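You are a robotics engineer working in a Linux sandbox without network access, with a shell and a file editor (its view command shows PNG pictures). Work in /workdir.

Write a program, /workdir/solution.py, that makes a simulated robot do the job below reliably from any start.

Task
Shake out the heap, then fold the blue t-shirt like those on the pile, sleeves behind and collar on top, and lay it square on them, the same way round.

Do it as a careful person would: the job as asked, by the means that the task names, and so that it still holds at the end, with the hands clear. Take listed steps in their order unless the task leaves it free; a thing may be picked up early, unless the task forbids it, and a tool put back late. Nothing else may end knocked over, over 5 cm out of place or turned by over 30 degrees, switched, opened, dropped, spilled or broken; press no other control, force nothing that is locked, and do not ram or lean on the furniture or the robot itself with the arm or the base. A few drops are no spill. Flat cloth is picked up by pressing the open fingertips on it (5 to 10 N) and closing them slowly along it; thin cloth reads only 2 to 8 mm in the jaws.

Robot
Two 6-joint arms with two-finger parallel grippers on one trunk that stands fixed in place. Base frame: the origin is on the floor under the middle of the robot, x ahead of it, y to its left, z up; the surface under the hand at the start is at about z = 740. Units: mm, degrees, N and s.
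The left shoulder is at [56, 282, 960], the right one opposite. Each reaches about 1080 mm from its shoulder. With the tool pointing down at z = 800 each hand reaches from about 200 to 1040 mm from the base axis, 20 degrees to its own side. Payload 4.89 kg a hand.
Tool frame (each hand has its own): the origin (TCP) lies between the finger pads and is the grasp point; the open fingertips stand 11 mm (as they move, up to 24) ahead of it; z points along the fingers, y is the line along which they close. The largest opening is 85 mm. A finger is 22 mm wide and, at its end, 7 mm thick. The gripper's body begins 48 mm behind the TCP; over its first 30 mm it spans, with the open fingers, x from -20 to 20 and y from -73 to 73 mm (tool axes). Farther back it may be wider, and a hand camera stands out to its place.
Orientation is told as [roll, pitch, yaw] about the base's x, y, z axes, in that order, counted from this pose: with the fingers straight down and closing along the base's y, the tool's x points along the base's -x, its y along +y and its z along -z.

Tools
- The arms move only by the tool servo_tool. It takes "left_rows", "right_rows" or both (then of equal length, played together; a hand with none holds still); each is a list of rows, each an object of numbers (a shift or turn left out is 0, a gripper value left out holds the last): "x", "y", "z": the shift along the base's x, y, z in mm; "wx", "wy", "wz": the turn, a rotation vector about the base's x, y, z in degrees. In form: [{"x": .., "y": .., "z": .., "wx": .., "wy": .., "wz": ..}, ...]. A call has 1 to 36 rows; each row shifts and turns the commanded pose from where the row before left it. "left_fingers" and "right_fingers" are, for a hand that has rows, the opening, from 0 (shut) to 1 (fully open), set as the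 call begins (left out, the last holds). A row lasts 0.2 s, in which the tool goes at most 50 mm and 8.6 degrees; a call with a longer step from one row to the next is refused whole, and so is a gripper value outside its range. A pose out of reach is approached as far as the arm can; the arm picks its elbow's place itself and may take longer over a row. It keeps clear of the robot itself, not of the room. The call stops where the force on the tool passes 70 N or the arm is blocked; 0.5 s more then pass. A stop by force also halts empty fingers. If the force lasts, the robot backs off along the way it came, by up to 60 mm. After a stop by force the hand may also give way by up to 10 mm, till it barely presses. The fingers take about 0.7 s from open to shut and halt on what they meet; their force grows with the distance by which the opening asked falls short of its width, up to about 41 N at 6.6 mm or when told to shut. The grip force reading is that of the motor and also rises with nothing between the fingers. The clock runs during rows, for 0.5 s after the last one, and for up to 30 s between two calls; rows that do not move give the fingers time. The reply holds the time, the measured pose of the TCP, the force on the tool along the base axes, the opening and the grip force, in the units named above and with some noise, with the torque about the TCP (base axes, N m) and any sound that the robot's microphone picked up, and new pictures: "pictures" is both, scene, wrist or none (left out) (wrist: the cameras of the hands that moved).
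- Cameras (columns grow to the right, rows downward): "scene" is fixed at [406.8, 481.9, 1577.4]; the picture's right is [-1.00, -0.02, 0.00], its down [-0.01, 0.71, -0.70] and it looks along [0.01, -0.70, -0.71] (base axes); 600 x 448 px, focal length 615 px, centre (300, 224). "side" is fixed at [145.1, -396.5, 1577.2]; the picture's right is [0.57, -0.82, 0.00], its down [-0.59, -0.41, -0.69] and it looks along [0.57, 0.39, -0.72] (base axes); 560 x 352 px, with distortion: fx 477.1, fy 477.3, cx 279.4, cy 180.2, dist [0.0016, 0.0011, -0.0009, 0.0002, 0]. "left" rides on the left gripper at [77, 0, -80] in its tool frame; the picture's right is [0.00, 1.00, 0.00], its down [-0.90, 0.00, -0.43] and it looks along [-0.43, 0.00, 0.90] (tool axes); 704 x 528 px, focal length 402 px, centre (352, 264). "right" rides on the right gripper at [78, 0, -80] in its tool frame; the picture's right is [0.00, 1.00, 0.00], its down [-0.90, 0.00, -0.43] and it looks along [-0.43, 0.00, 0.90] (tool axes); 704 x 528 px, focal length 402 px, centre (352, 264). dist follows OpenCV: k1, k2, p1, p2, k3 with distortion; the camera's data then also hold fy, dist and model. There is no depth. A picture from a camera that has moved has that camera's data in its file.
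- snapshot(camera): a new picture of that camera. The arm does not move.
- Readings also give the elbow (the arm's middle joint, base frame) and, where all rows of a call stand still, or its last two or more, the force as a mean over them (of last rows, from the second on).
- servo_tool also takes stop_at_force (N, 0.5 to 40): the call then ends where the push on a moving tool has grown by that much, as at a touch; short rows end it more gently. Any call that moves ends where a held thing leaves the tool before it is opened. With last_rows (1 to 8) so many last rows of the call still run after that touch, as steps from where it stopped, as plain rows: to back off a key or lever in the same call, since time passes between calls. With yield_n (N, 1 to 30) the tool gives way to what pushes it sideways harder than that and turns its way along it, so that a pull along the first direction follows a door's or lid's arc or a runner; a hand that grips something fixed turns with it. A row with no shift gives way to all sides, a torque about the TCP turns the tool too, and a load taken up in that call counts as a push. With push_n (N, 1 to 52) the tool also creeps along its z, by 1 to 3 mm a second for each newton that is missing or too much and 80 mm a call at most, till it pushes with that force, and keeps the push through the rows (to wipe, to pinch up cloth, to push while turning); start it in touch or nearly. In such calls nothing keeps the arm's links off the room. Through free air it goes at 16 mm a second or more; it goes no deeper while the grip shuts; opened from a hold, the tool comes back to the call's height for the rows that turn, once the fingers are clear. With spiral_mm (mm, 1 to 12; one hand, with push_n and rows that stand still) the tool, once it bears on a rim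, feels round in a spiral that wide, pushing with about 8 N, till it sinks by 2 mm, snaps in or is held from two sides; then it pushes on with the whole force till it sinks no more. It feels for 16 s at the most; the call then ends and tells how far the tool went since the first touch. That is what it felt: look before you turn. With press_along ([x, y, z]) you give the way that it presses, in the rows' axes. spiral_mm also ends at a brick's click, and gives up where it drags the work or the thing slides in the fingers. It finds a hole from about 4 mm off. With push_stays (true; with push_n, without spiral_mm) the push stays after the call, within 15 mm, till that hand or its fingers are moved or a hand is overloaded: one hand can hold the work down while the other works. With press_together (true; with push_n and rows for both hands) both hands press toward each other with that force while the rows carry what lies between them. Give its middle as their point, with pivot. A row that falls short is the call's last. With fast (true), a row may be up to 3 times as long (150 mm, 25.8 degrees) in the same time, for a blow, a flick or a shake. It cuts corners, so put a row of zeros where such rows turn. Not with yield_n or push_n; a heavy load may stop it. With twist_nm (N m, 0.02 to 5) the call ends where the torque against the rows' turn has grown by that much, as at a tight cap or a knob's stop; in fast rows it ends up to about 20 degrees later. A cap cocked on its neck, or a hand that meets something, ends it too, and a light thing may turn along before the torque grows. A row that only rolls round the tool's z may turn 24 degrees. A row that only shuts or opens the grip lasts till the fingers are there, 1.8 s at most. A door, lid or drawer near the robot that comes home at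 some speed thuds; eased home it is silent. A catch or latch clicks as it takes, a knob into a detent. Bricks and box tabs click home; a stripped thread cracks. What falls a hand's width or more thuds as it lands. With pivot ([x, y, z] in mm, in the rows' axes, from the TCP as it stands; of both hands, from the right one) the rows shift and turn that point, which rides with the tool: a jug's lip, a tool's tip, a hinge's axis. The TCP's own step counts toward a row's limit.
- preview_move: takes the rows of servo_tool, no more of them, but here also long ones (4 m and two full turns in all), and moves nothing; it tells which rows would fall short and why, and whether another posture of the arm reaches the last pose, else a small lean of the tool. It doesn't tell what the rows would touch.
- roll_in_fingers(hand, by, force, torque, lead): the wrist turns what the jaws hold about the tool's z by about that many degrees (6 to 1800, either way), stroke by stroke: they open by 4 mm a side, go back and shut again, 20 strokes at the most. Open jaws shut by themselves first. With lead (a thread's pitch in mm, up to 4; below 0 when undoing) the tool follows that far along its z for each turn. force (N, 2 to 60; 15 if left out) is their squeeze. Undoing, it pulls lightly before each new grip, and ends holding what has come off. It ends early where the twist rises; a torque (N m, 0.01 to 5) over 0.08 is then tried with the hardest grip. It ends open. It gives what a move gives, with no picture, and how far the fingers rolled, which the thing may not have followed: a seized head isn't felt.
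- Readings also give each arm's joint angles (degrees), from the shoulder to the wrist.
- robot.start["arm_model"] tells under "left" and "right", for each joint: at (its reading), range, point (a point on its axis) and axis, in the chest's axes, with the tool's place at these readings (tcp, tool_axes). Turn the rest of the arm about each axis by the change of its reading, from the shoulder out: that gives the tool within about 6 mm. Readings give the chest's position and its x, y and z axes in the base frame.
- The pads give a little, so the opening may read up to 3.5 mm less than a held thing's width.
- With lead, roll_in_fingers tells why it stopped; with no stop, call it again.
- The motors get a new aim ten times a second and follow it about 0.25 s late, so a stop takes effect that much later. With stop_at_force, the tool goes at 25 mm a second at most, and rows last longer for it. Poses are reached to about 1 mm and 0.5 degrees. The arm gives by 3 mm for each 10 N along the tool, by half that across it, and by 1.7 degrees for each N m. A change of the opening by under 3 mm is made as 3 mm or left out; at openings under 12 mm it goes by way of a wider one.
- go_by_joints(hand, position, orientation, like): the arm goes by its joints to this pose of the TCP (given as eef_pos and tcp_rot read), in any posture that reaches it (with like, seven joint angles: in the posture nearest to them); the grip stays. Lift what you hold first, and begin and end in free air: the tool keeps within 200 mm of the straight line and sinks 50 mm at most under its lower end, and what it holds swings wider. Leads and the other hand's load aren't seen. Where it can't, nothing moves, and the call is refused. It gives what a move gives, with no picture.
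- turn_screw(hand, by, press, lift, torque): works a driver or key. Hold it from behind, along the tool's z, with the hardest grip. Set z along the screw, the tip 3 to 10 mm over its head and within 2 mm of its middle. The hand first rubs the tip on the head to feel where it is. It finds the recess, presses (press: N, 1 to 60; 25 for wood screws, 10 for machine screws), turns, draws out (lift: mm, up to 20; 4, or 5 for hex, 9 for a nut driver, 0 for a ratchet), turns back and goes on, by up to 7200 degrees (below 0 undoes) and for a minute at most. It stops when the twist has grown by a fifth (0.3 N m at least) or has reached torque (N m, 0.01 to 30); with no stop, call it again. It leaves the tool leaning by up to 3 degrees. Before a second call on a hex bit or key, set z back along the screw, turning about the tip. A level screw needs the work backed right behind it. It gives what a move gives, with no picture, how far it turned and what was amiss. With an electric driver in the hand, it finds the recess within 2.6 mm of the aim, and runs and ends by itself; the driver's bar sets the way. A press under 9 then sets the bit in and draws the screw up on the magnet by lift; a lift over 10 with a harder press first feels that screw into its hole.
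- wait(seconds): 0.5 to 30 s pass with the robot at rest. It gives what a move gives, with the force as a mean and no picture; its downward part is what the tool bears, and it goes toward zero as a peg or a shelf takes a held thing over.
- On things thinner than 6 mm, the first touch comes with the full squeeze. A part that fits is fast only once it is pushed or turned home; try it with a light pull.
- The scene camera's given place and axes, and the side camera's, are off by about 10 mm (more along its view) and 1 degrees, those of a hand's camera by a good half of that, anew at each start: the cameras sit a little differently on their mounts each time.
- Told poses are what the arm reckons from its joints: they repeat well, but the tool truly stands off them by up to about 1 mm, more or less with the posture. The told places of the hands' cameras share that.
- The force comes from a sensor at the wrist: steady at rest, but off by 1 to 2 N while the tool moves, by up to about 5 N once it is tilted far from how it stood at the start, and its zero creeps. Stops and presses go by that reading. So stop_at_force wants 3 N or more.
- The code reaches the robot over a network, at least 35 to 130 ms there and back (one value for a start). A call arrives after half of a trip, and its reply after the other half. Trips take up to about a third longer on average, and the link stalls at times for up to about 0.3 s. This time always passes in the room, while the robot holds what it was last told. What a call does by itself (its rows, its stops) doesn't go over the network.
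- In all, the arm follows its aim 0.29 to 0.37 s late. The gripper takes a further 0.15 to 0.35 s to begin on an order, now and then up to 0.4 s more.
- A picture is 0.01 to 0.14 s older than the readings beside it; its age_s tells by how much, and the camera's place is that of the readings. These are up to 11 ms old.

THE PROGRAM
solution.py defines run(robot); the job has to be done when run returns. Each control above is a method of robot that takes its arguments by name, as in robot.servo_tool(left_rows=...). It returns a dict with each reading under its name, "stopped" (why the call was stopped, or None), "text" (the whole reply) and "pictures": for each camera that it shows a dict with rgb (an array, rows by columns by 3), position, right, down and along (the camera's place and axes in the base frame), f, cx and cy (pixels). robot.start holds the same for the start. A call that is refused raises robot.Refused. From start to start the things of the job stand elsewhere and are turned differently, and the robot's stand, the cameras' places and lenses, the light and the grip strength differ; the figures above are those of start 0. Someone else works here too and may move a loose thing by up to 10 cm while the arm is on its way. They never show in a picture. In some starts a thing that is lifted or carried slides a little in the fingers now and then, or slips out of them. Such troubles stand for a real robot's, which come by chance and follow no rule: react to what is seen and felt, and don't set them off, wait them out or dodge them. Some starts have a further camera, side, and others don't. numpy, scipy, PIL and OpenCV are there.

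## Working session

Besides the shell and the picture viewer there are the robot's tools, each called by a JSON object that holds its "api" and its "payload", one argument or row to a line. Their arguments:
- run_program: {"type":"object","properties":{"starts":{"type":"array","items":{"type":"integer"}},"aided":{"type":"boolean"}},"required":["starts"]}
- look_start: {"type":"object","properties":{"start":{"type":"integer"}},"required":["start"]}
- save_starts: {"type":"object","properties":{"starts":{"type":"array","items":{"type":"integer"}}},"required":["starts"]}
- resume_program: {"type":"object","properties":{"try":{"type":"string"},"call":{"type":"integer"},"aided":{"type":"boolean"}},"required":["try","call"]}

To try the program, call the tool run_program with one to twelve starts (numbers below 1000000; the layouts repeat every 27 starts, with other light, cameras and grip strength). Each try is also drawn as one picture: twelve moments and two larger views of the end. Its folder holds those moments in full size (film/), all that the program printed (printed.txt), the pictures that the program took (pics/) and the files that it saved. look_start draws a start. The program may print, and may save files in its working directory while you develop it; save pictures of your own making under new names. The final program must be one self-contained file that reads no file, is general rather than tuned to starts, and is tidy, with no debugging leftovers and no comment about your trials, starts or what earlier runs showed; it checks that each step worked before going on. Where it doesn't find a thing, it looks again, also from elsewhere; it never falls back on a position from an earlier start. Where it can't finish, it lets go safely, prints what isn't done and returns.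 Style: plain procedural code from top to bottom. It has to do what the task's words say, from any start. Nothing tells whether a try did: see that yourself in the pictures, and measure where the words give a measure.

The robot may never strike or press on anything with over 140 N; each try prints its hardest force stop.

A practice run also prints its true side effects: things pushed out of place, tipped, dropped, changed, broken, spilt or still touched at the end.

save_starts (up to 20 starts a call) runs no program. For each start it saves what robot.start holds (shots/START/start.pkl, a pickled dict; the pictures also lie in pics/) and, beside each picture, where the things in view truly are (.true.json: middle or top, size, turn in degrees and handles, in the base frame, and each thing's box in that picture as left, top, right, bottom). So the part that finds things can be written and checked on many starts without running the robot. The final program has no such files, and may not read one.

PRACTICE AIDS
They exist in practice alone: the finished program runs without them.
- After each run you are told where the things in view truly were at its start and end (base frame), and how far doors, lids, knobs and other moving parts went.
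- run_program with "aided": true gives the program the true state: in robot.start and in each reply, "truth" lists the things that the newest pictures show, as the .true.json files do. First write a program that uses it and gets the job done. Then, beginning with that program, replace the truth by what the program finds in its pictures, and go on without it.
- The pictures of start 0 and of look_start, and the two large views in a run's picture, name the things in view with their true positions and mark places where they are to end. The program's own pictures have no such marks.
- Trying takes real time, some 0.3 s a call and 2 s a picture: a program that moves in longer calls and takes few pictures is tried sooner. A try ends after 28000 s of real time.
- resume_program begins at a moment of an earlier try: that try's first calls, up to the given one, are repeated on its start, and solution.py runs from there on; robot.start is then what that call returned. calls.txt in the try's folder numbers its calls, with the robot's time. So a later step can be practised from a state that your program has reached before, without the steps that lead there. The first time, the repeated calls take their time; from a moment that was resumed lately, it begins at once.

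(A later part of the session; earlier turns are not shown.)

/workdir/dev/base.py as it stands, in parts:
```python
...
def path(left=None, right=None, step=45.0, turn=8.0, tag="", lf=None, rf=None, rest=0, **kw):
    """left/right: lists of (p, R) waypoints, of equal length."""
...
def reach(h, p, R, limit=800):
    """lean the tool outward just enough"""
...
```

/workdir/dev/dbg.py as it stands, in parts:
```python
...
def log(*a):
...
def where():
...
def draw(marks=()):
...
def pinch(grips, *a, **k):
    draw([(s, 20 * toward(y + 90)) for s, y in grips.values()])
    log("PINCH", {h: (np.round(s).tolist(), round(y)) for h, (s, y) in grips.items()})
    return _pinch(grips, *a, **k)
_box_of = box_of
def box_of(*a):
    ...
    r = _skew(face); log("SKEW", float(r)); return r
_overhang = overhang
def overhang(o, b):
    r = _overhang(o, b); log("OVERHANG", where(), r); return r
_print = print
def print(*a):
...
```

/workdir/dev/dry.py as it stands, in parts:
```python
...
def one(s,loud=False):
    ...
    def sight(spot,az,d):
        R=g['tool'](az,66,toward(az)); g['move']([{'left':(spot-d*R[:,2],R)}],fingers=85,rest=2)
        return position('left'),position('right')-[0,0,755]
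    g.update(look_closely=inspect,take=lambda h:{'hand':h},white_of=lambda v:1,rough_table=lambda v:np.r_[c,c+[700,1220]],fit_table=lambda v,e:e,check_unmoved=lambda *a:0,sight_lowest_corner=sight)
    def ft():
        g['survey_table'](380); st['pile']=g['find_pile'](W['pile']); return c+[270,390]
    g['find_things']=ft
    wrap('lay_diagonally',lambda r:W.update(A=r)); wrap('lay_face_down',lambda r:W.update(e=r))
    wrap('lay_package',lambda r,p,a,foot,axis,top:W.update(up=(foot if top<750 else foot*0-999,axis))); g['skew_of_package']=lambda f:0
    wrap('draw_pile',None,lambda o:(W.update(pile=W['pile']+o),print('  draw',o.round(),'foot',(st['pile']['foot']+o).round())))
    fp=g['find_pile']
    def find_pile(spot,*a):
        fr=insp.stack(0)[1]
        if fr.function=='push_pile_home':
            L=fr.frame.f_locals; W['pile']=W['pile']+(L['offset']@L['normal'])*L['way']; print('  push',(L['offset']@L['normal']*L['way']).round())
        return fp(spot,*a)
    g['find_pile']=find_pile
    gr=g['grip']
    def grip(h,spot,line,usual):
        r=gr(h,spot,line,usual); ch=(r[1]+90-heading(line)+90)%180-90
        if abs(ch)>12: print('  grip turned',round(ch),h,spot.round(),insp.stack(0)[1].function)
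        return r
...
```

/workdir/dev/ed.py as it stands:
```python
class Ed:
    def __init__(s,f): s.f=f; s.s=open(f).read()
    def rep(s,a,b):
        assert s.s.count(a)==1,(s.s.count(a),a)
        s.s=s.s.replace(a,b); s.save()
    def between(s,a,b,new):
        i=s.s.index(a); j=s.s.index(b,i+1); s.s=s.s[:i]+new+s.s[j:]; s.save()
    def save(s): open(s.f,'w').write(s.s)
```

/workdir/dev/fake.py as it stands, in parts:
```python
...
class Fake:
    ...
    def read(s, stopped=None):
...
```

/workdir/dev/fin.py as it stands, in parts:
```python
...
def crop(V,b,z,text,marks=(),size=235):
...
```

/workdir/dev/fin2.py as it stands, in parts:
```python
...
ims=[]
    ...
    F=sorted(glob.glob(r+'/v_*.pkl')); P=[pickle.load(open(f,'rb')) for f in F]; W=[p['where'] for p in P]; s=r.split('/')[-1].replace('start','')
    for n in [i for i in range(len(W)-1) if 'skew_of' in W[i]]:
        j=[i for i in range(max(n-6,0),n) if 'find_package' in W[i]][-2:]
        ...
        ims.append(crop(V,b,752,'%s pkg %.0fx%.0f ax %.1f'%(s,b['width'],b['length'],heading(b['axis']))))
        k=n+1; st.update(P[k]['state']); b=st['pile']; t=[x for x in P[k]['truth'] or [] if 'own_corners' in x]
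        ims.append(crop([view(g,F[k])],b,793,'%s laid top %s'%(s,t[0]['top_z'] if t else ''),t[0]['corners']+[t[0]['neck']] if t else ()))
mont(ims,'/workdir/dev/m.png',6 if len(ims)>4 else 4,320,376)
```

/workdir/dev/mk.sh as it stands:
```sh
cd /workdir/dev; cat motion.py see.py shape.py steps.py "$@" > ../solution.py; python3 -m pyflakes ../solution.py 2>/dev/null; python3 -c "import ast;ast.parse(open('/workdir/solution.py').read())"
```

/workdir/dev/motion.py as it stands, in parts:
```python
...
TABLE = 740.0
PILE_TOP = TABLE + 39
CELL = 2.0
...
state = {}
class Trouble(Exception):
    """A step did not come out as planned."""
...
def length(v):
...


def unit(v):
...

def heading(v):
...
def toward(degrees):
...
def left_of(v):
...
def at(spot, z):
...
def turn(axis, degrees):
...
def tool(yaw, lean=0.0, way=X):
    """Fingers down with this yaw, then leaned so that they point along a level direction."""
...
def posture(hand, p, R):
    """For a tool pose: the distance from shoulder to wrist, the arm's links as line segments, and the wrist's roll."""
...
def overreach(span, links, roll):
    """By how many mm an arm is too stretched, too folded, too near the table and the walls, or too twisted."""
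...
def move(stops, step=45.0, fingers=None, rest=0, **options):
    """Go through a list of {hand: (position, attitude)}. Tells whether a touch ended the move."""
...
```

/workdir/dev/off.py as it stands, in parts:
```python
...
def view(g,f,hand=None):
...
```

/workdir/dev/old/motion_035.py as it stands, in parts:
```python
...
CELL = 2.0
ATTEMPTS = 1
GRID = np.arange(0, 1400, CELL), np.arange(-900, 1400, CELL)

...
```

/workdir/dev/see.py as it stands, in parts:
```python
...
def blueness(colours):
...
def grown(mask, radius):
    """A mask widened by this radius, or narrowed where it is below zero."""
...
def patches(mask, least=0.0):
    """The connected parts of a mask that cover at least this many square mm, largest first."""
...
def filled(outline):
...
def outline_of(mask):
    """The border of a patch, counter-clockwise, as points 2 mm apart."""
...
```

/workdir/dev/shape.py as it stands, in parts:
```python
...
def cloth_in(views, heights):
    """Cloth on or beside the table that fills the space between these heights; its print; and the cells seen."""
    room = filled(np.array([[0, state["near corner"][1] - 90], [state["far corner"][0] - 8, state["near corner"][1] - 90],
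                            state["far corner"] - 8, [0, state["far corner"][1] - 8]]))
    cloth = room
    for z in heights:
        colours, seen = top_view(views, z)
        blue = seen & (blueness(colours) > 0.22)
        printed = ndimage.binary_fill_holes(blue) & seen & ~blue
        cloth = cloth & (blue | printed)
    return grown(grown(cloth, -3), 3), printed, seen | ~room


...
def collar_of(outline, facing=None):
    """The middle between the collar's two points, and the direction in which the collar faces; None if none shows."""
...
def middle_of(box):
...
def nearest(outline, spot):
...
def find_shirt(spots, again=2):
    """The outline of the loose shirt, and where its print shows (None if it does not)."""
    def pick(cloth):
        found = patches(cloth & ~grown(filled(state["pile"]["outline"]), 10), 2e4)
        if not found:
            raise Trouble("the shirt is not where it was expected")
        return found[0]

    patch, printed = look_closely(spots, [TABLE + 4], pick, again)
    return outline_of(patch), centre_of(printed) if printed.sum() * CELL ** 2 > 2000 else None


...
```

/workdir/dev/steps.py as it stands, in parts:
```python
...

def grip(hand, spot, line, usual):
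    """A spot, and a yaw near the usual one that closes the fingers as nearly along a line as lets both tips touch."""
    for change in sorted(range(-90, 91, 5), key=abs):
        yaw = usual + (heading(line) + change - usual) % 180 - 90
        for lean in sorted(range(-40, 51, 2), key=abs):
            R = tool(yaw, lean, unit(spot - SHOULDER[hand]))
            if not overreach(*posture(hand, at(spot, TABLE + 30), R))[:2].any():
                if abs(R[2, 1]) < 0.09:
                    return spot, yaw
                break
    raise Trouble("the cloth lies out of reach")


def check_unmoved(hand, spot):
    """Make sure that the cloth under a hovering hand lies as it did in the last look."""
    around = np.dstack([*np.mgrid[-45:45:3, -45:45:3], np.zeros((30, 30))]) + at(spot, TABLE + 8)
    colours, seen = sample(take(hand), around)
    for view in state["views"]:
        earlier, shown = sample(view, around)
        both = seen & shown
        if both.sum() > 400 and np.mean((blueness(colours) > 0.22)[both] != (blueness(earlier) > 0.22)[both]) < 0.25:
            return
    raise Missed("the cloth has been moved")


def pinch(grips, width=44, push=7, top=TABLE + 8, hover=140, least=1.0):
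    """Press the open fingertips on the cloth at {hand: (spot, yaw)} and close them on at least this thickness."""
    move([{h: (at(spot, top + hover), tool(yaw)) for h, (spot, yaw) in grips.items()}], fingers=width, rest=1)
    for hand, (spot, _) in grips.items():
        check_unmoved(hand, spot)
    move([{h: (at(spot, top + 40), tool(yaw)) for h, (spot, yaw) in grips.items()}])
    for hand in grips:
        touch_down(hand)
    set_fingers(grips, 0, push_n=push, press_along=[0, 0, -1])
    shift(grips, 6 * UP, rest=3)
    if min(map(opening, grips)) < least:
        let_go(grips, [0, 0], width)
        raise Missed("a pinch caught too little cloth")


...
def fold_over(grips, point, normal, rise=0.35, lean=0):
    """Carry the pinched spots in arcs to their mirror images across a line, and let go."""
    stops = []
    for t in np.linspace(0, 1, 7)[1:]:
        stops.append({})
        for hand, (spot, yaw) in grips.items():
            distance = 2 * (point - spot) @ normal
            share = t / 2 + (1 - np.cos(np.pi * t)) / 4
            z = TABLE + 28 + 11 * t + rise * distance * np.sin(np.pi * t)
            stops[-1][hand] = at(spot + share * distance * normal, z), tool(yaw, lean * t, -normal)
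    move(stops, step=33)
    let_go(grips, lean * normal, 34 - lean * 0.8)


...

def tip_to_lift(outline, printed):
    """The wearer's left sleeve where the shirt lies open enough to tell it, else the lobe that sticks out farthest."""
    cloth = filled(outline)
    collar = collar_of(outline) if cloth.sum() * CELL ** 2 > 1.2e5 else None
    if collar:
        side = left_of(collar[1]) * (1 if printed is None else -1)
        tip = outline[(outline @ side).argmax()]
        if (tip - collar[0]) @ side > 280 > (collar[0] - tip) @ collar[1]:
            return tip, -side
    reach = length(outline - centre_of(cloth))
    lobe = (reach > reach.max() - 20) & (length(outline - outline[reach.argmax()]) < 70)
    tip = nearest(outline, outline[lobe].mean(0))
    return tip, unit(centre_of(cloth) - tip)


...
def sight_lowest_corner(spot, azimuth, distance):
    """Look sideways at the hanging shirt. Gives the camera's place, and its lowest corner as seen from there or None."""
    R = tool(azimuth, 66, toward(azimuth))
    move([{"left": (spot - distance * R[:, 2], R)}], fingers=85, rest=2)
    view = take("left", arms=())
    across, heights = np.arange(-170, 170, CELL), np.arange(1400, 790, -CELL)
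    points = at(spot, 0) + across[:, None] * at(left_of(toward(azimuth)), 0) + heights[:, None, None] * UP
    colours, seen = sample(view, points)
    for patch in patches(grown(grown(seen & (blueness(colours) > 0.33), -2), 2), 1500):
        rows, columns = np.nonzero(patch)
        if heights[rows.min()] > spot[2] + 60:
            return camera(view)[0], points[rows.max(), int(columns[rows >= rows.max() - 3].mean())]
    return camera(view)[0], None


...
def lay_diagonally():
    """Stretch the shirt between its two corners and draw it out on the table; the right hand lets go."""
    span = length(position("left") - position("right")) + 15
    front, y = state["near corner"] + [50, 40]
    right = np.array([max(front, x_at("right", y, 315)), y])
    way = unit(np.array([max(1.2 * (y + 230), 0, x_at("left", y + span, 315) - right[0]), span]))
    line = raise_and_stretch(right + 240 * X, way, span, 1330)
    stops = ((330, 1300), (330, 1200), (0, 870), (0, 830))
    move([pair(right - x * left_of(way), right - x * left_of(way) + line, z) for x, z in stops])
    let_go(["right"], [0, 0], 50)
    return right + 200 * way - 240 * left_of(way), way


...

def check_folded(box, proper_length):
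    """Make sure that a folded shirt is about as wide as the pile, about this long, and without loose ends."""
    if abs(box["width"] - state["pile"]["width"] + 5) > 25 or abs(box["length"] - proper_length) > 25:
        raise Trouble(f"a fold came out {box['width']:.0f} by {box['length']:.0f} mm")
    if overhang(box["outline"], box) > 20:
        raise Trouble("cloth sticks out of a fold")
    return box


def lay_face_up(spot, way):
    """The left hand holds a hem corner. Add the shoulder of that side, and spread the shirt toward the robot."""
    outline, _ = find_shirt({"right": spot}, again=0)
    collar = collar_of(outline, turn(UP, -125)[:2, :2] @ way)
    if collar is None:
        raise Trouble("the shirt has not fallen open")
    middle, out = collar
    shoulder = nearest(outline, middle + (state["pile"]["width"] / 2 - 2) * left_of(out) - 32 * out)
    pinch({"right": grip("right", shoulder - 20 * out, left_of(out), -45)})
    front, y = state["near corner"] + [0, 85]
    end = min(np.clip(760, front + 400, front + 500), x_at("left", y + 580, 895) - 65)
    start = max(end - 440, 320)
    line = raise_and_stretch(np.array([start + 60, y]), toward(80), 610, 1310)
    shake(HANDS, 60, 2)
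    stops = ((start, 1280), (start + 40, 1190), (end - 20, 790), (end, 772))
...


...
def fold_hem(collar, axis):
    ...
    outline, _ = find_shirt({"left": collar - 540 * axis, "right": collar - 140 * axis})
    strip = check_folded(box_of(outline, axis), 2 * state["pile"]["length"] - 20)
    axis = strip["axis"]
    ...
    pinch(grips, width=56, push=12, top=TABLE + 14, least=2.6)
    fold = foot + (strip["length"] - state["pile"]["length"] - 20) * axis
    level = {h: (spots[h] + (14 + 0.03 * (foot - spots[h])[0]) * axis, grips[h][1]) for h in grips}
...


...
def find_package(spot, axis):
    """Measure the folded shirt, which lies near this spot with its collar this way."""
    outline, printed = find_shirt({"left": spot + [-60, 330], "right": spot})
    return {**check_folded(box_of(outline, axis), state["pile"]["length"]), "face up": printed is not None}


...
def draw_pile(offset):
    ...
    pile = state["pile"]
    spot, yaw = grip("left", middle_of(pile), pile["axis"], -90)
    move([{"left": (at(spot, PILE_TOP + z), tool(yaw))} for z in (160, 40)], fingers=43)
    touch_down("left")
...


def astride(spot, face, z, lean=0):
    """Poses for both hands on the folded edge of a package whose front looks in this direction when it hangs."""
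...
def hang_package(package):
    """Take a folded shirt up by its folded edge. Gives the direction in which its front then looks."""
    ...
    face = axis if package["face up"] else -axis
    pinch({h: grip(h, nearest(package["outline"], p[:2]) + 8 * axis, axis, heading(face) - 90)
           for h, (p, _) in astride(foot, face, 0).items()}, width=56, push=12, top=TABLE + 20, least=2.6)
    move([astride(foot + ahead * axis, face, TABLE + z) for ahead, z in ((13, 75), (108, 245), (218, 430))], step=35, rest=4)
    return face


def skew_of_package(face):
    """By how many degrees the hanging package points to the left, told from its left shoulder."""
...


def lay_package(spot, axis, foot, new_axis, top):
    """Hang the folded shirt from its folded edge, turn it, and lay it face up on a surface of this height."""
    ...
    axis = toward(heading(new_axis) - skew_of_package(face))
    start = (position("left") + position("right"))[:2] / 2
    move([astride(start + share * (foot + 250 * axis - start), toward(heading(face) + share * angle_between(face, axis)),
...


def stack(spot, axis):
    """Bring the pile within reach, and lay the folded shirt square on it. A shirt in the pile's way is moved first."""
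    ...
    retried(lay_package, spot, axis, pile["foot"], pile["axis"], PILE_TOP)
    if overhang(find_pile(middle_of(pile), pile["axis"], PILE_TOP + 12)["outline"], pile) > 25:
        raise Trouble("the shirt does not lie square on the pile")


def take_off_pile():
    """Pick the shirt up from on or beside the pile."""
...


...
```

View /workdir/dev/m.png

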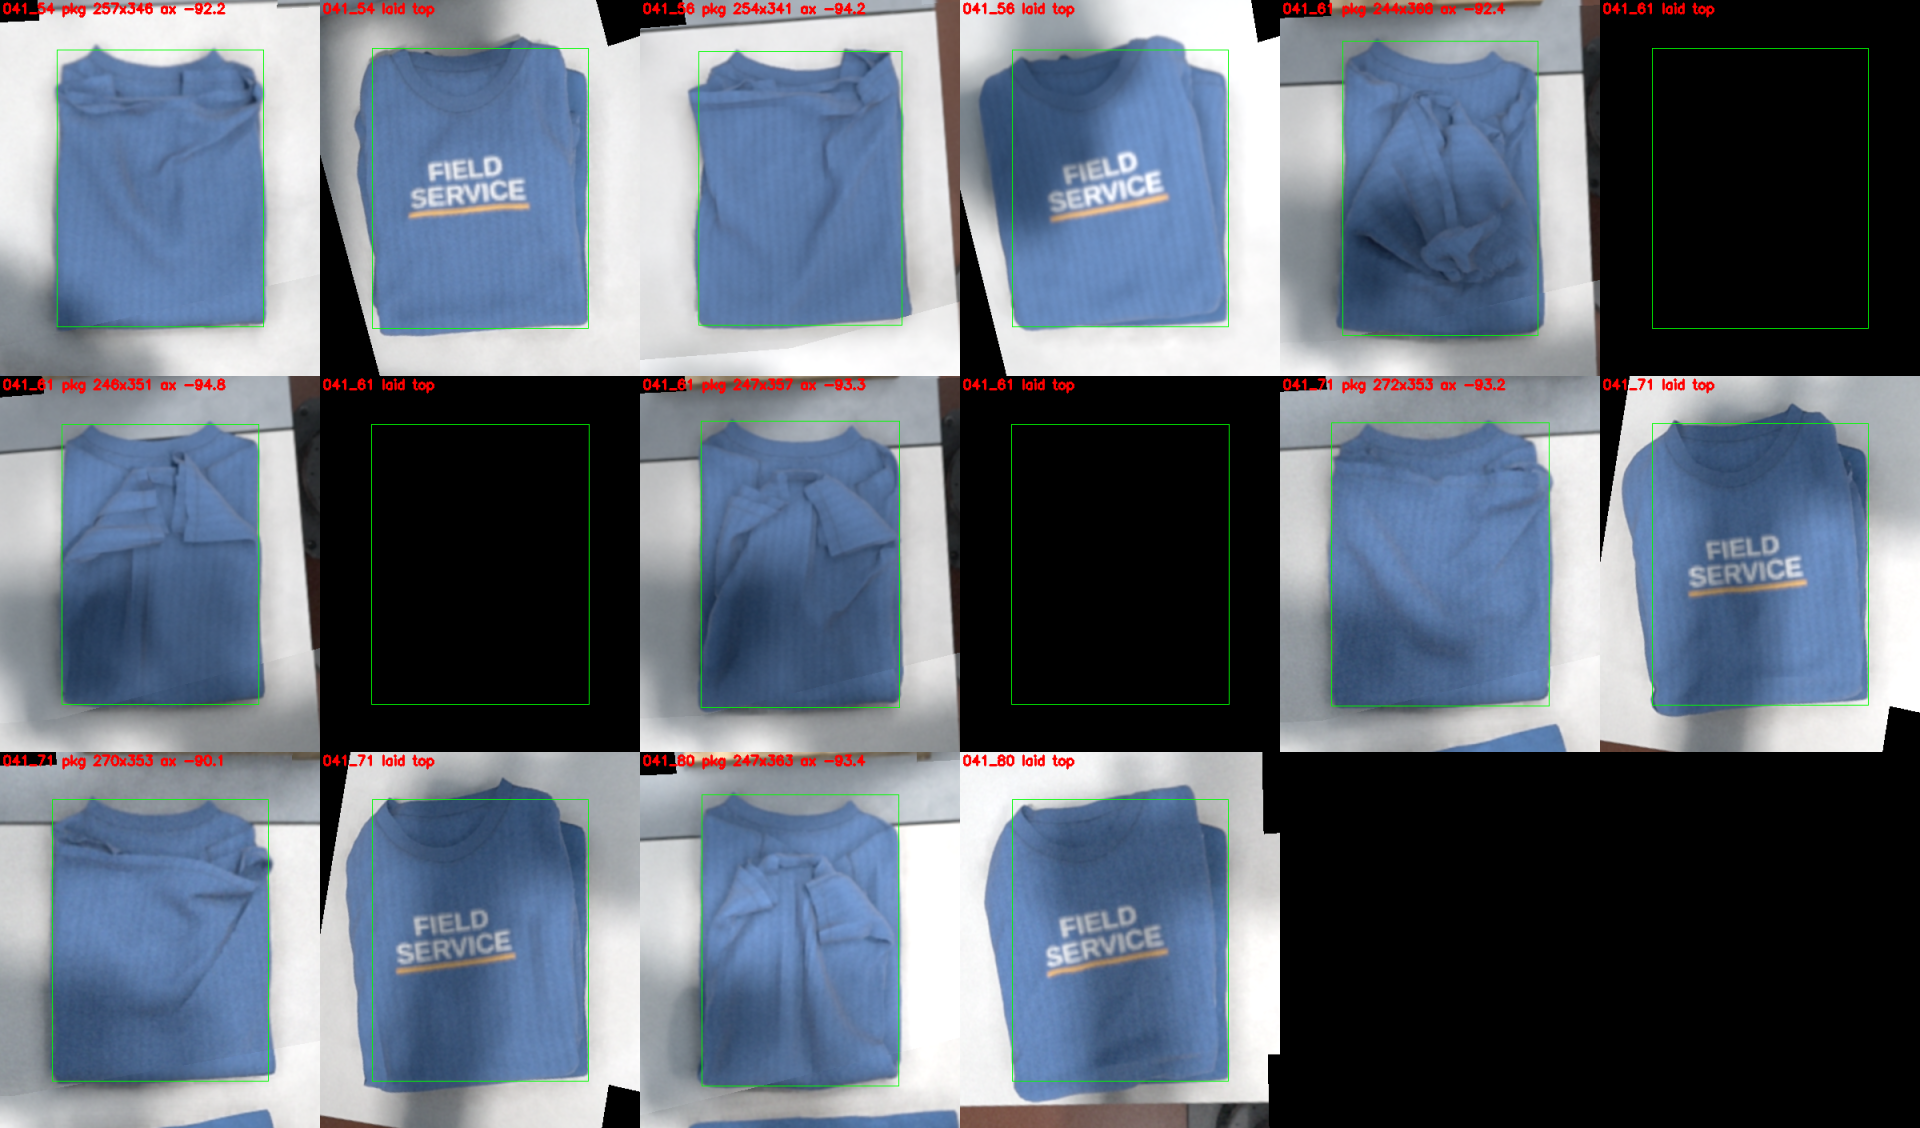

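```bash
cd /workdir/dev; for f in motion see shape steps dbg dry; do cp $f.py old/${f}_041.py; done
cat > /tmp/e1.py <<'EOF'
import sys; sys.path.insert(0,'/workdir/dev')
from ed import Ed
e=Ed('steps.py')
e.between('def grip(hand','def check_unmoved','''def grip(hand, spot, line, usual):
    """A spot, and an attitude near the usual yaw in which both fingertips touch it and close along a line, if in reach."""
    choices = [(change, lean) for change in range(-90, 91, 5) for lean in range(-46, 47, 2)]
    for change, lean in sorted(choices, key=length):
        yaw = usual + (heading(line) + change - usual) % 180 - 90
        R = tool(yaw, lean, toward(yaw))
        if not overreach(*posture(hand, at(spot, TABLE + 30), R)).any():
            return spot, R
    raise Trouble("the cloth lies out of reach")


''')
e.between('''    """Press the open fingertips''','    for hand in grips:\n        touch_down','''    """Press the open fingertips on the cloth at {hand: (spot, attitude)} and close them on at least this thickness."""
    move([{h: (at(spot, top + hover), R) for h, (spot, R) in grips.items()}], fingers=width, rest=1)
    for hand, (spot, _) in grips.items():
        check_unmoved(hand, spot)
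    move([{h: (at(spot, top + 40), R) for h, (spot, R) in grips.items()}])
''')
e.rep("for hand, (spot, yaw) in grips.items():\n            distance","for hand, (spot, R) in grips.items():\n            distance")
e.rep("tool(yaw, lean * t, -normal)","tool(heading(R[:, 1]) - 90, lean * t, -normal)")
e.between('def tip_to_lift','    reach = length(outline','''def tip_to_lift(outline, printed):
    """The lobe of a heap that sticks out farthest. Of an open shirt, the wearer's left sleeve or the corner opposite."""
    cloth = filled(outline)
    collar = collar_of(outline) if cloth.sum() * CELL ** 2 > 1.2e5 else None
    outline = outline[(outline < state["far corner"] - 60).all(1)]
    if collar:
        middle, out = collar
        side = left_of(out) * (1 if printed is None else -1)
        tip = outline[(outline @ side).argmax()]
        if (tip - middle) @ side > 280 > (middle - tip) @ out:
            return tip, -side
        return outline[(outline @ (side + out)).argmin()], unit(side + out)
''')
e.rep("(blueness(colours) > 0.33)","(blueness(colours) > 0.26)")
e.between('def check_folded','def lay_face_up','''def check_folded(box, proper_length, leeway=25):
    """Make sure that a folded shirt is about as wide as the pile, about this long, and without loose ends."""
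    if max(abs(box["width"] - state["pile"]["width"] + 5), abs(box["length"] - proper_length)) > leeway:
        raise Trouble(f"a fold came out {box['width']:.0f} by {box['length']:.0f} mm")
    if overhang(box["outline"], box) > leeway - 5:
        raise Trouble("cloth sticks out of a fold")
    return box


''')
e.rep('''strip = check_folded(box_of(outline, axis), 2 * state["pile"]["length"] - 20)''','''strip = check_folded(box_of(outline, axis), 2 * state["pile"]["length"] - 20, 32)''')
e.rep('''- state["pile"]["length"] - 20) * axis''','''- state["pile"]["length"] - 10) * axis''')
e.rep('''    return {**check_folded(box_of(outline, axis), state["pile"]["length"]), "face up": printed is not None}''',
'''    box = check_folded(box_of(outline, axis), state["pile"]["length"] - 5, 28 if printed is None else 45)
    return {**box, "face up": printed is not None}''')
e.rep('''    spot, yaw = grip("left", middle_of(pile), pile["axis"], -90)
    move([{"left": (at(spot, PILE_TOP + z), tool(yaw))} for z in (160, 40)], fingers=43)''','''    spot, R = grip("left", middle_of(pile), pile["axis"], -90)
    move([{"left": (at(spot, PILE_TOP + z), R)} for z in (160, 40)], fingers=43)''')
e.between('    pinch({h: grip(h, nearest(package','    move([astride(foot + ahead * axis, face','''    grips = {h: grip(h, p[:2] + 8 * axis, axis, heading(face) - 90) for h, (p, _) in astride(foot, face, 0).items()}
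    outer_finger_down = turn(at(left_of(axis), 0), -6)
    pinch({h: (spot, outer_finger_down @ R) for h, (spot, R) in grips.items()}, width=56, push=12, top=TABLE + 20, least=4)
''')
e.between('def skew_of_package','def lay_package','')
e.between('def lay_package','    start = (position','''def lay_package(spot, old_axis, foot, axis, top):
    """Hang the folded shirt from its folded edge, turn it, and lay it face up on a surface of this height."""
    face = hang_package(find_package(spot, old_axis))
''')
e.rep('def stack(spot, axis):','''def square_up():
    """Where the laid shirt overhangs the pile more on one side than on the other, pat it inward."""
    pile = state["pile"]
    axis, half = pile["axis"], pile["width"] / 2
    for pats_left in range(3, -1, -1):
        outline = find_pile(middle_of(pile), axis, PILE_TOP + 12)["outline"]
        spread = outline - pile["foot"]
        side = max((left_of(axis), -left_of(axis)), key=lambda way: (spread @ way).max())
        more, less = (spread @ side).max() - half, (spread @ -side).max() - half
        if more < 13 or more - less < 8 or not pats_left:
            break
        edge = pile["foot"] + np.clip(spread[(spread @ side).argmax()] @ axis, 70, 270) * axis + (half + 11) * side
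        goal = ((more + less) / 2 if less > 5 else 7) - 19
        stops = ((more + 30, 150), (more + 30, 3), (5, 3), (3, 14), (goal, 14), (goal + 30, 30), (goal + 30, 150))
        R = tool(heading(axis) - 90)
        move([{"left": (at(edge + out * side, PILE_TOP + z), R)} for out, z in stops[:2]], fingers=85)
        move([{"left": (at(edge + out * side, PILE_TOP + z), R)} for out, z in stops[2:]], step=16)
    if overhang(outline, pile) > 28:
        raise Trouble("the shirt does not lie square on the pile")


def stack(spot, axis):''')
e.between('    if overhang(find_pile(middle_of(pile), pile["axis"], PILE_TOP + 12)','def take_off_pile','    square_up()\n\n\n')
e=Ed('shape.py')
e.rep('''        printed = ndimage.binary_fill_holes(blue) & seen & ~blue
        cloth = cloth & (blue | printed)
    return grown(grown(cloth, -3), 3), printed, seen | ~room''','''        printed = grown(grown(blue, 14), -18) & seen & ~blue
        cloth = cloth & seen & ndimage.binary_fill_holes(blue | printed)
    return grown(grown(cloth, -3), 3), printed, seen | ~room''')
e.rep("CELL ** 2 > 2000 else None","CELL ** 2 > 1000 else None")
e=Ed('dbg.py')
e.between('_skew = ','_overhang =','')
e.between('    draw([(s, 20','    return _pinch','''    draw([(s, 20 * R[:2, 1]) for s, R in grips.values()])
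    log("PINCH", where(), {h: (np.round(s).tolist(), round(heading(R[:, 1]) - 90), round(np.degrees(np.arccos(-R[2, 2])))) for h, (s, R) in grips.items()})
''')
e.rep('''log("OVERHANG", where(), r); return r''','''al, be = (o - b["foot"]) @ b["axis"], (o - b["foot"]) @ left_of(b["axis"])
    log("OVERHANG", where(), r, "left %.0f right %.0f near %.0f far %.0f" % (be.max() - b["width"] / 2, -be.min() - b["width"] / 2, -al.min(), al.max() - b["length"])); return r''')
e.rep("r = _overhang(o, b); al","r = _overhang(o, b); al")
e.s+='ATTEMPTS = 1\n'; e.save()
e=Ed('dry.py')
e.rep("; g['skew_of_package']=lambda f:0","")
e.between("        r=gr(h,spot,line,usual)","        return r\n    g['grip']","""        r=gr(h,spot,line,usual); ch=(heading(r[1][:,1])-heading(line)+90)%180-90; ln=np.degrees(np.arccos(-r[1][2,2]))
        if abs(ch)+ln>12: print('  grip turned',round(ch),'lean',round(ln),h,spot.round(),[f.function for f in insp.stack(0)[1:3]])
""")
EOF
python3 /tmp/e1.py; sh mk.sh; time python3 dry.py 2>&1 | grep -v "row " | head -220
```

```text
/workdir/dev/dry.py:61: RuntimeWarning: invalid value encountered in arccos
  r=gr(h,spot,line,usual); ch=(heading(r[1][:,1])-heading(line)+90)%180-90; ln=np.degrees(np.arccos(-r[1][2,2]))
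layout 0 [ 250. -472.] (530, 508, -105)
  draw [ 128. -392.] foot [488. 162.]
  push [-43. 369.]
  push [-85.  23.]
  sim 241 s, cpu 3
layout 1 [ 250. -572.] (477, 382, -91)
  draw [ 131. -325.] foot [432.  60.]
  push [-123.  324.]
  sim 229 s, cpu 2
layout 2 [ 400. -622.] (709, 338, -100)
  draw [   0. -309.] foot [536.  60.]
  push [ -0. 309.]
  sim 231 s, cpu 2
layout 3 [ 400. -422.] (621, 598, -91)
  draw [  34. -461.] foot [479. 140.]
  push [-34. 460.]
  sim 232 s, cpu 1
layout 4 [ 500. -322.] (791, 655, -92)
  grip turned -20 lean 30 right [ 999. -196.] ['fold_far_side', 'retried']
  140.9 n=19 retried/fold_hem/pinch/move [770, 628, -15, 84, 11, 0, 0] [754, 294, 894] [-2, 3, 0] [554, 294, 894] [2, -3, 0] gap
  draw [ -91. -491.] foot [524. 170.]
  push [ 91. 491.]
  sim 237 s, cpu 3
layout 5 [ 450. -572.] (736, 370, -83)
  draw [  -4. -288.] foot [557.  60.]
  push [  4. 288.]
  sim 230 s, cpu 3
layout 6 [ 350. -272.] (630, 691, -93)
  grip turned -5 lean 8 right [ 935. -148.] ['fold_far_side', 'retried']
  140.5 n=19 retried/fold_hem/pinch/move [771, 561, -15, 89, 11, 0, 0] [688, 344, 894] [-1, 3, 0] [487, 344, 894] [2, -3, 0] gap
  draw [  45. -473.] foot [500. 228.]
  push [-44. 473.]
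  sim 236 s, cpu 2
layout 7 [350.  28.] (584, 997, -94)
  grip turned -25 lean 28 right [815. 197.] ['lay_face_up', 'retried']
  grip turned -20 lean 34 right [885. 152.] ['fold_far_side', 'retried']
  grip turned 5 lean 14 right [630. 332.] ['hang_package', 'lay_package']
  draw [ -14. -567.] foot [395. 442.]
  push [ 14. 567.]
  sim 278 s, cpu 2
layout 8 [ 450. -172.] (727, 800, -97)
  grip turned 30 lean 24 right [860. 107.] ['lay_face_up', 'retried']
  grip turned -20 lean 22 right [949. -49.] ['fold_far_side', 'retried']
  grip turned 20 lean 24 right [501. 444.] ['fold_hem', 'retried']
  draw [ -76. -473.] foot [476. 349.]
  push [ 76. 473.]
  sim 235 s, cpu 1
layout 9 [ 300. -522.] (607, 440, -85)
  draw [   0. -365.] foot [432.  60.]
  push [ -0. 365.]
  sim 229 s, cpu 1
layout 10 [ 400. -422.] (724, 529, -94)
  draw [ -10. -385.] foot [539. 156.]
  push [ 10. 385.]
  sim 232 s, cpu 1
layout 11 [ 450. -522.] (713, 455, -98)
  draw [   0. -403.] foot [539.  77.]
  push [  0. 404.]
  sim 234 s, cpu 1
layout 12 [ 450. -372.] (759, 574, -81)
  grip turned 0 lean 14 right [703. 270.] ['fold_hem', 'retried']
  draw [ -79. -411.] foot [506. 136.]
  push [ 78. 411.]
  sim 233 s, cpu 1
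layout 13 [ 400. -322.] (639, 619, -85)
  140.1 n=19 retried/fold_hem/pinch/move [725, 562, -15, 84, 11, 0, 0] [682, 294, 894] [-1, 3, 0] [483, 294, 894] [2, -3, 0] gap
  draw [  23. -445.] foot [487. 159.]
  push [-22. 445.]
  sim 234 s, cpu 1
layout 14 [ 250. -372.] (564, 581, -95)
  draw [ 101. -431.] foot [489. 165.]
  push [-102.  431.]
  sim 233 s, cpu 1
layout 15 [ 500. -472.] (790, 500, -90)
  grip turned -20 lean 26 right [ 999. -271.] ['fold_far_side', 'retried']
  grip turned 5 lean 12 right [755. 218.] ['fold_hem', 'retried']
  draw [ -50. -413.] foot [564.  87.]
  push [ 50. 413.]
  sim 233 s, cpu 1
layout 16 [ 400. -322.] (690, 640, -90)
  141.1 n=19 retried/fold_hem/pinch/move [725, 562, -15, 84, 11, 0, 0] [683, 294, 894] [-1, 3, 0] [482, 294, 894] [2, -3, 0] gap
  draw [   0. -479.] foot [514. 161.]
  push [  0. 479.]
  sim 237 s, cpu 1
layout 17 [ 300. -122.] (590, 840, -90)
  grip turned -10 lean 18 right [905.   4.] ['fold_far_side', 'retried']
  grip turned 30 lean 34 right [459. 494.] ['fold_hem', 'retried']
  draw [  23. -479.] foot [437. 361.]
  push [-24. 479.]
  sim 235 s, cpu 1
layout 18 [ 550. -472.] (810, 510, -80)
  grip turned -40 lean 36 right [1049. -272.] ['fold_far_side', 'retried']
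  grip turned 5 lean 24 right [803. 218.] ['fold_hem', 'retried']
  draw [ -54. -395.] foot [583.  84.]
  push [ 55. 396.]
  sim 236 s, cpu 1
layout 19 [ 200. -522.] (543, 438, -99)
  draw [  78. -383.] foot [447.  82.]
  push [-78. 383.]
  sim 231 s, cpu 1
layout 20 [ 450. -522.] (738, 429, -88)
  draw [   0. -363.] foot [562.  60.]
  push [  0. 363.]
  sim 232 s, cpu 1
layout 21 [ 300. -622.] (533, 332, -84)
  draw [  74. -254.] foot [432.  60.]
  push [-74. 254.]
  sim 228 s, cpu 1
layout 22 [ 200. -422.] (412, 550, -89)
  draw [ 240. -413.] foot [476. 134.]
  push [-174.  415.]
  push [-66.  -1.]
  sim 241 s, cpu 1
layout 23 [ 300. -122.] (590, 840, -90)
  grip turned -10 lean 18 right [905.   4.] ['fold_far_side', 'retried']
  grip turned 30 lean 34 right [459. 494.] ['fold_hem', 'retried']
  draw [  23. -479.] foot [437. 361.]
  push [-24. 479.]
  sim 235 s, cpu 1
layout 24 [ 300. -422.] (546, 522, -83)
  draw [ 105. -367.] foot [476. 133.]
  push [-105.  367.]
  sim 230 s, cpu 1
layout 25 [ 500. -522.] (785, 472, -86)
  grip turned -20 lean 24 right [ 999. -321.] ['fold_far_side', 'retried']
  draw [ -43. -400.] foot [566.  60.]
  push [ 42. 400.]
  sim 234 s, cpu 1
layout 26 [350. -72.] (563, 943, -90)
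  grip turned -15 lean 18 right [793. 153.] ['lay_face_up', 'retried']
  grip turned -20 lean 30 right [929.  52.] ['fold_far_side', 'retried']
  draw [  17. -533.] foot [405. 410.]
  push [-16. 533.]
  sim 236 s, cpu 1
real	0m41.433s
user	0m41.830s
sys	0m0.624s
```

```bash
cd /workdir/dev; python3 - <<'EOF'
from ed import Ed
e=Ed('dry.py')
e.rep("        return fp(spot,*a)\n","""        r=fp(spot,*a)
        if fr.function=='square_up': r['outline']=r['outline']+[0,{3:25,2:-25}.get(fr.frame.f_locals['pats_left'],0)]
        return r
""")
e.rep("np.arccos(-r[1][2,2])","np.arccos(min(1,-r[1][2,2]))")
e=Ed('dbg.py'); e.rep("np.arccos(-R[2, 2])","np.arccos(min(1, -R[2, 2]))")
s=open('fin2.py').read()
s=s.replace("[i for i in range(len(W)-1) if 'skew_of' in W[i]]","[i for i in range(len(W)-1) if 'lay_package' in W[i] and 'lay_package' not in W[i+1]]")
s=s.replace("""        k=n+1; st.update(P[k]['state']); b=st['pile']; t=[x for x in P[k]['truth'] or [] if 'own_corners' in x]
        ims.append(crop([view(g,F[k])],b,793,'%s laid top %s'%(s,t[0]['top_z'] if t else ''),t[0]['corners']+[t[0]['neck']] if t else ()))""",
"""        K=[n+1]
        while K[-1]+1<len(W) and 'square_up' in W[K[-1]+1]: K.append(K[-1]+1)
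        if 'find_pile' in W[-1] and not any('lay_package' in w for w in W[n+1:]): K.append(len(W)-1)
        for k in K:
            st.update(P[k]['state']); b=st['pile']; t=[x for x in P[k]['truth'] or [] if 'own_corners' in x]; V=[view(g,F[k])]
            if 'push' in W[k]: b=box_of(outline_of(patches(cloth_in(V,[774,789])[0])[0]),b['axis'])
            if 'find_package' in W[k]: V.append(view(g,F[k+1])); b=box_of(outline_of(patches(cloth_in(V,[752])[0]&~grown(filled(st['pile']['outline']),10))[0]),X)
            ims.append(crop(V,b,793 if len(V)==1 else 752,'%s %s top %s'%(s,'end %.0fx%.0f'%(b['width'],b['length']) if 'square' not in W[k] else 'laid',t[0]['top_z'] if t else ''),t[0]['corners']+[t[0]['neck']] if t else ()))""")
open('fin2.py','w').write(s)
EOF
python3 dry.py 2>&1 | grep -v "row \|grip turned\|draw\|push\|sim " | head -60; sh mk.sh dbg.py
```

```text
layout 0 [ 250. -472.] (530, 508, -105)
layout 1 [ 250. -572.] (477, 382, -91)
layout 2 [ 400. -622.] (709, 338, -100)
layout 3 [ 400. -422.] (621, 598, -91)
layout 4 [ 500. -322.] (791, 655, -92)
  140.9 n=19 retried/fold_hem/pinch/move [770, 628, -15, 84, 11, 0, 0] [754, 294, 894] [-2, 3, 0] [554, 294, 894] [2, -3, 0] gap
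layout 5 [ 450. -572.] (736, 370, -83)
layout 6 [ 350. -272.] (630, 691, -93)
  140.5 n=19 retried/fold_hem/pinch/move [771, 561, -15, 89, 11, 0, 0] [688, 344, 894] [-1, 3, 0] [487, 344, 894] [2, -3, 0] gap
layout 7 [350.  28.] (584, 997, -94)
layout 8 [ 450. -172.] (727, 800, -97)
layout 9 [ 300. -522.] (607, 440, -85)
layout 10 [ 400. -422.] (724, 529, -94)
layout 11 [ 450. -522.] (713, 455, -98)
layout 12 [ 450. -372.] (759, 574, -81)
layout 13 [ 400. -322.] (639, 619, -85)
  140.1 n=19 retried/fold_hem/pinch/move [725, 562, -15, 84, 11, 0, 0] [682, 294, 894] [-1, 3, 0] [483, 294, 894] [2, -3, 0] gap
layout 14 [ 250. -372.] (564, 581, -95)
layout 15 [ 500. -472.] (790, 500, -90)
layout 16 [ 400. -322.] (690, 640, -90)
  141.1 n=19 retried/fold_hem/pinch/move [725, 562, -15, 84, 11, 0, 0] [683, 294, 894] [-1, 3, 0] [482, 294, 894] [2, -3, 0] gap
layout 17 [ 300. -122.] (590, 840, -90)
layout 18 [ 550. -472.] (810, 510, -80)
layout 19 [ 200. -522.] (543, 438, -99)
layout 20 [ 450. -522.] (738, 429, -88)
layout 21 [ 300. -622.] (533, 332, -84)
layout 22 [ 200. -422.] (412, 550, -89)
layout 23 [ 300. -122.] (590, 840, -90)
layout 24 [ 300. -422.] (546, 522, -83)
layout 25 [ 500. -522.] (785, 472, -86)
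layout 26 [350. -72.] (563, 943, -90)
```

{"api": "run_program", "payload": {
  "starts": [76,56,71,80,45,31,62,61],
  "aided": true
}}

```text
start 76: the program ran to its end; ended at 350 s after 165 calls; force stops 0; side effects: none; picture: runs/042_start76/film.png
truly, at the start (base frame, mm): blue t-shirt middle [511.0, -23.0, 784.0], its own corners (two of the hem, then the upper outer ends) [[418.0, -5.0, 744.0], [527.0, -8.0, 742.0], [399.0, -125.0, 752.0], [462.0, 54.0, 741.0]], the middle of its top edge [609.0, -84.0, 744.0], 12% lying open
truly, at the end (base frame, mm): blue t-shirt middle [389.0, 554.0, 792.0], its own corners (two of the hem, then the upper outer ends) [[552.0, 601.0, 785.0], [538.0, 487.0, 791.0], [444.0, 613.0, 788.0], [456.0, 497.0, 807.0]], the middle of its top edge [564.0, 559.0, 781.0], 27% lying open

start 56: the program ran to its end; ended at 323 s after 159 calls; force stops 0; side effects: none; picture: runs/042_start56/film.png
truly, at the start (base frame, mm): blue t-shirt middle [673.0, -238.0, 784.0], its own corners (two of the hem, then the upper outer ends) [[581.0, -260.0, 745.0], [681.0, -218.0, 742.0], [611.0, -377.0, 752.0], [597.0, -188.0, 741.0]], the middle of its top edge [787.0, -255.0, 744.0], 12% lying open; folded blue t-shirt middle [709.0, 338.0, 769.0], turned -100.0 degrees; folded blue t-shirt middle [725.0, 340.0, 749.0], turned -103.0 degrees
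truly, at the end (base frame, mm): blue t-shirt middle [710.0, 349.0, 795.0], its own corners (two of the hem, then the upper outer ends) [[884.0, 389.0, 781.0], [809.0, 214.0, 788.0], [779.0, 372.0, 791.0], [778.0, 280.0, 804.0]], the middle of its top edge [877.0, 310.0, 781.0], 27% lying open

start 71: the program ran to its end; ended at 421 s after 190 calls; force stops 0; side effects: none; picture: runs/042_start71/film.png
truly, at the start (base frame, mm): blue t-shirt middle [478.0, 287.0, 784.0], its own corners (two of the hem, then the upper outer ends) [[392.0, 247.0, 745.0], [481.0, 308.0, 742.0], [445.0, 138.0, 752.0], [392.0, 320.0, 741.0]], the middle of its top edge [593.0, 294.0, 744.0], 12% lying open; folded blue t-shirt middle [636.0, 834.0, 769.0], turned -81.0 degrees
truly, at the end (base frame, mm): blue t-shirt middle [615.0, 856.0, 794.0], its own corners (two of the hem, then the upper outer ends) [[701.0, 1008.0, 758.0], [748.0, 757.0, 786.0], [718.0, 904.0, 790.0], [676.0, 891.0, 794.0]], the middle of its top edge [784.0, 891.0, 781.0], 29% lying open
t=219 Trying again: a pinch caught too little cloth

start 80: the program ran to its end; ended at 214 s after 109 calls; force stops 0; side effects: none; picture: runs/042_start80/film.png
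truly, at the start (base frame, mm): blue t-shirt middle [566.0, 408.0, 784.0], its own corners (two of the hem, then the upper outer ends) [[472.0, 406.0, 744.0], [578.0, 426.0, 742.0], [477.0, 286.0, 752.0], [502.0, 473.0, 741.0]], the middle of its top edge [675.0, 368.0, 744.0], 12% lying open
truly, at the end (base frame, mm): blue t-shirt middle [628.0, 224.0, 744.0], its own corners (two of the hem, then the upper outer ends) [[516.0, 602.0, 762.0], [820.0, 556.0, 742.0], [926.0, 28.0, 748.0], [652.0, 74.0, 750.0]], the middle of its top edge [577.0, -78.0, 742.0], 74% lying open
t=176 Trying again: the cloth has been moved
t=184 Trying again: the cloth has been moved
t=192 An attempt failed: the cloth has been moved
t=192 Not done: the shirt does not lie folded and square on the pile

start 45: the program ran to its end; ended at 292 s after 148 calls; force stops 0; side effects: none; picture: runs/042_start45/film.png
truly, at the start (base frame, mm): blue t-shirt middle [769.0, -55.0, 784.0], its own corners (two of the hem, then the upper outer ends) [[677.0, -31.0, 745.0], [786.0, -40.0, 742.0], [649.0, -148.0, 752.0], [725.0, 25.0, 741.0]], the middle of its top edge [862.0, -123.0, 744.0], 12% lying open
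truly, at the end (base frame, mm): blue t-shirt middle [713.0, -68.0, 747.0], its own corners (two of the hem, then the upper outer ends) [[692.0, 292.0, 752.0], [780.0, 271.0, 756.0], [632.0, -241.0, 767.0], [790.0, -239.0, 745.0]], the middle of its top edge [707.0, -369.0, 742.0], 48% lying open
t=218 Trying again: a pinch caught too little cloth
t=244 Trying again: a pinch caught too little cloth
t=269 An attempt failed: a pinch caught too little cloth
t=269 Not done: the shirt does not lie folded and square on the pile

start 31: the program ran to its end; ended at 390 s after 185 calls; force stops 0; side effects: none; picture: runs/042_start31/film.png
truly, at the start (base frame, mm): blue t-shirt middle [790.0, 67.0, 784.0], its own corners (two of the hem, then the upper outer ends) [[695.0, 62.0, 745.0], [801.0, 86.0, 742.0], [704.0, -58.0, 752.0], [724.0, 130.0, 741.0]], the middle of its top edge [899.0, 30.0, 744.0], 12% lying open
truly, at the end (base frame, mm): blue t-shirt middle [786.0, 646.0, 796.0], its own corners (two of the hem, then the upper outer ends) [[913.0, 689.0, 790.0], [872.0, 505.0, 771.0], [894.0, 639.0, 788.0], [806.0, 633.0, 790.0]], the middle of its top edge [943.0, 678.0, 791.0], 30% lying open
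t=271 Trying again: a pinch caught too little cloth
t=349 An attempt failed: the shirt does not lie square on the pile
t=349 Not done: the shirt does not lie folded and square on the pile

start 62: the program ran to its end; ended at 289 s after 142 calls; force stops 0; side effects: none; picture: runs/042_start62/film.png
truly, at the start (base frame, mm): blue t-shirt middle [676.0, 295.0, 784.0], its own corners (two of the hem, then the upper outer ends) [[582.0, 300.0, 744.0], [689.0, 312.0, 742.0], [578.0, 179.0, 752.0], [616.0, 364.0, 741.0]], the middle of its top edge [781.0, 247.0, 744.0], 12% lying open
truly, at the end (base frame, mm): blue t-shirt middle [584.0, -5.0, 754.0], its own corners (two of the hem, then the upper outer ends) [[576.0, -191.0, 742.0], [641.0, -132.0, 752.0], [473.0, -67.0, 758.0], [664.0, -2.0, 755.0]], the middle of its top edge [587.0, -157.0, 742.0], 22% lying open
t=248 An attempt failed: a fold came out 227 by 337 mm
t=248 Not done: the shirt does not lie folded and square on the pile

start 61: the program ran to its end; ended at 209 s after 109 calls; force stops 0; side effects: none; picture: runs/042_start61/film.png
truly, at the start (base frame, mm): blue t-shirt middle [561.0, 463.0, 784.0], its own corners (two of the hem, then the upper outer ends) [[468.0, 480.0, 744.0], [576.0, 479.0, 742.0], [449.0, 360.0, 752.0], [511.0, 539.0, 741.0]], the middle of its top edge [659.0, 402.0, 744.0], 12% lying open
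truly, at the end (base frame, mm): blue t-shirt middle [583.0, 299.0, 744.0], its own corners (two of the hem, then the upper outer ends) [[465.0, 686.0, 755.0], [788.0, 629.0, 742.0], [879.0, 107.0, 742.0], [606.0, 151.0, 746.0]], the middle of its top edge [522.0, -3.0, 742.0], 76% lying open
t=172 Trying again: the cloth has been moved
t=180 Trying again: the cloth has been moved
t=187 An attempt failed: the cloth has been moved
t=187 Not done: the shirt does not lie folded and square on the pile
```

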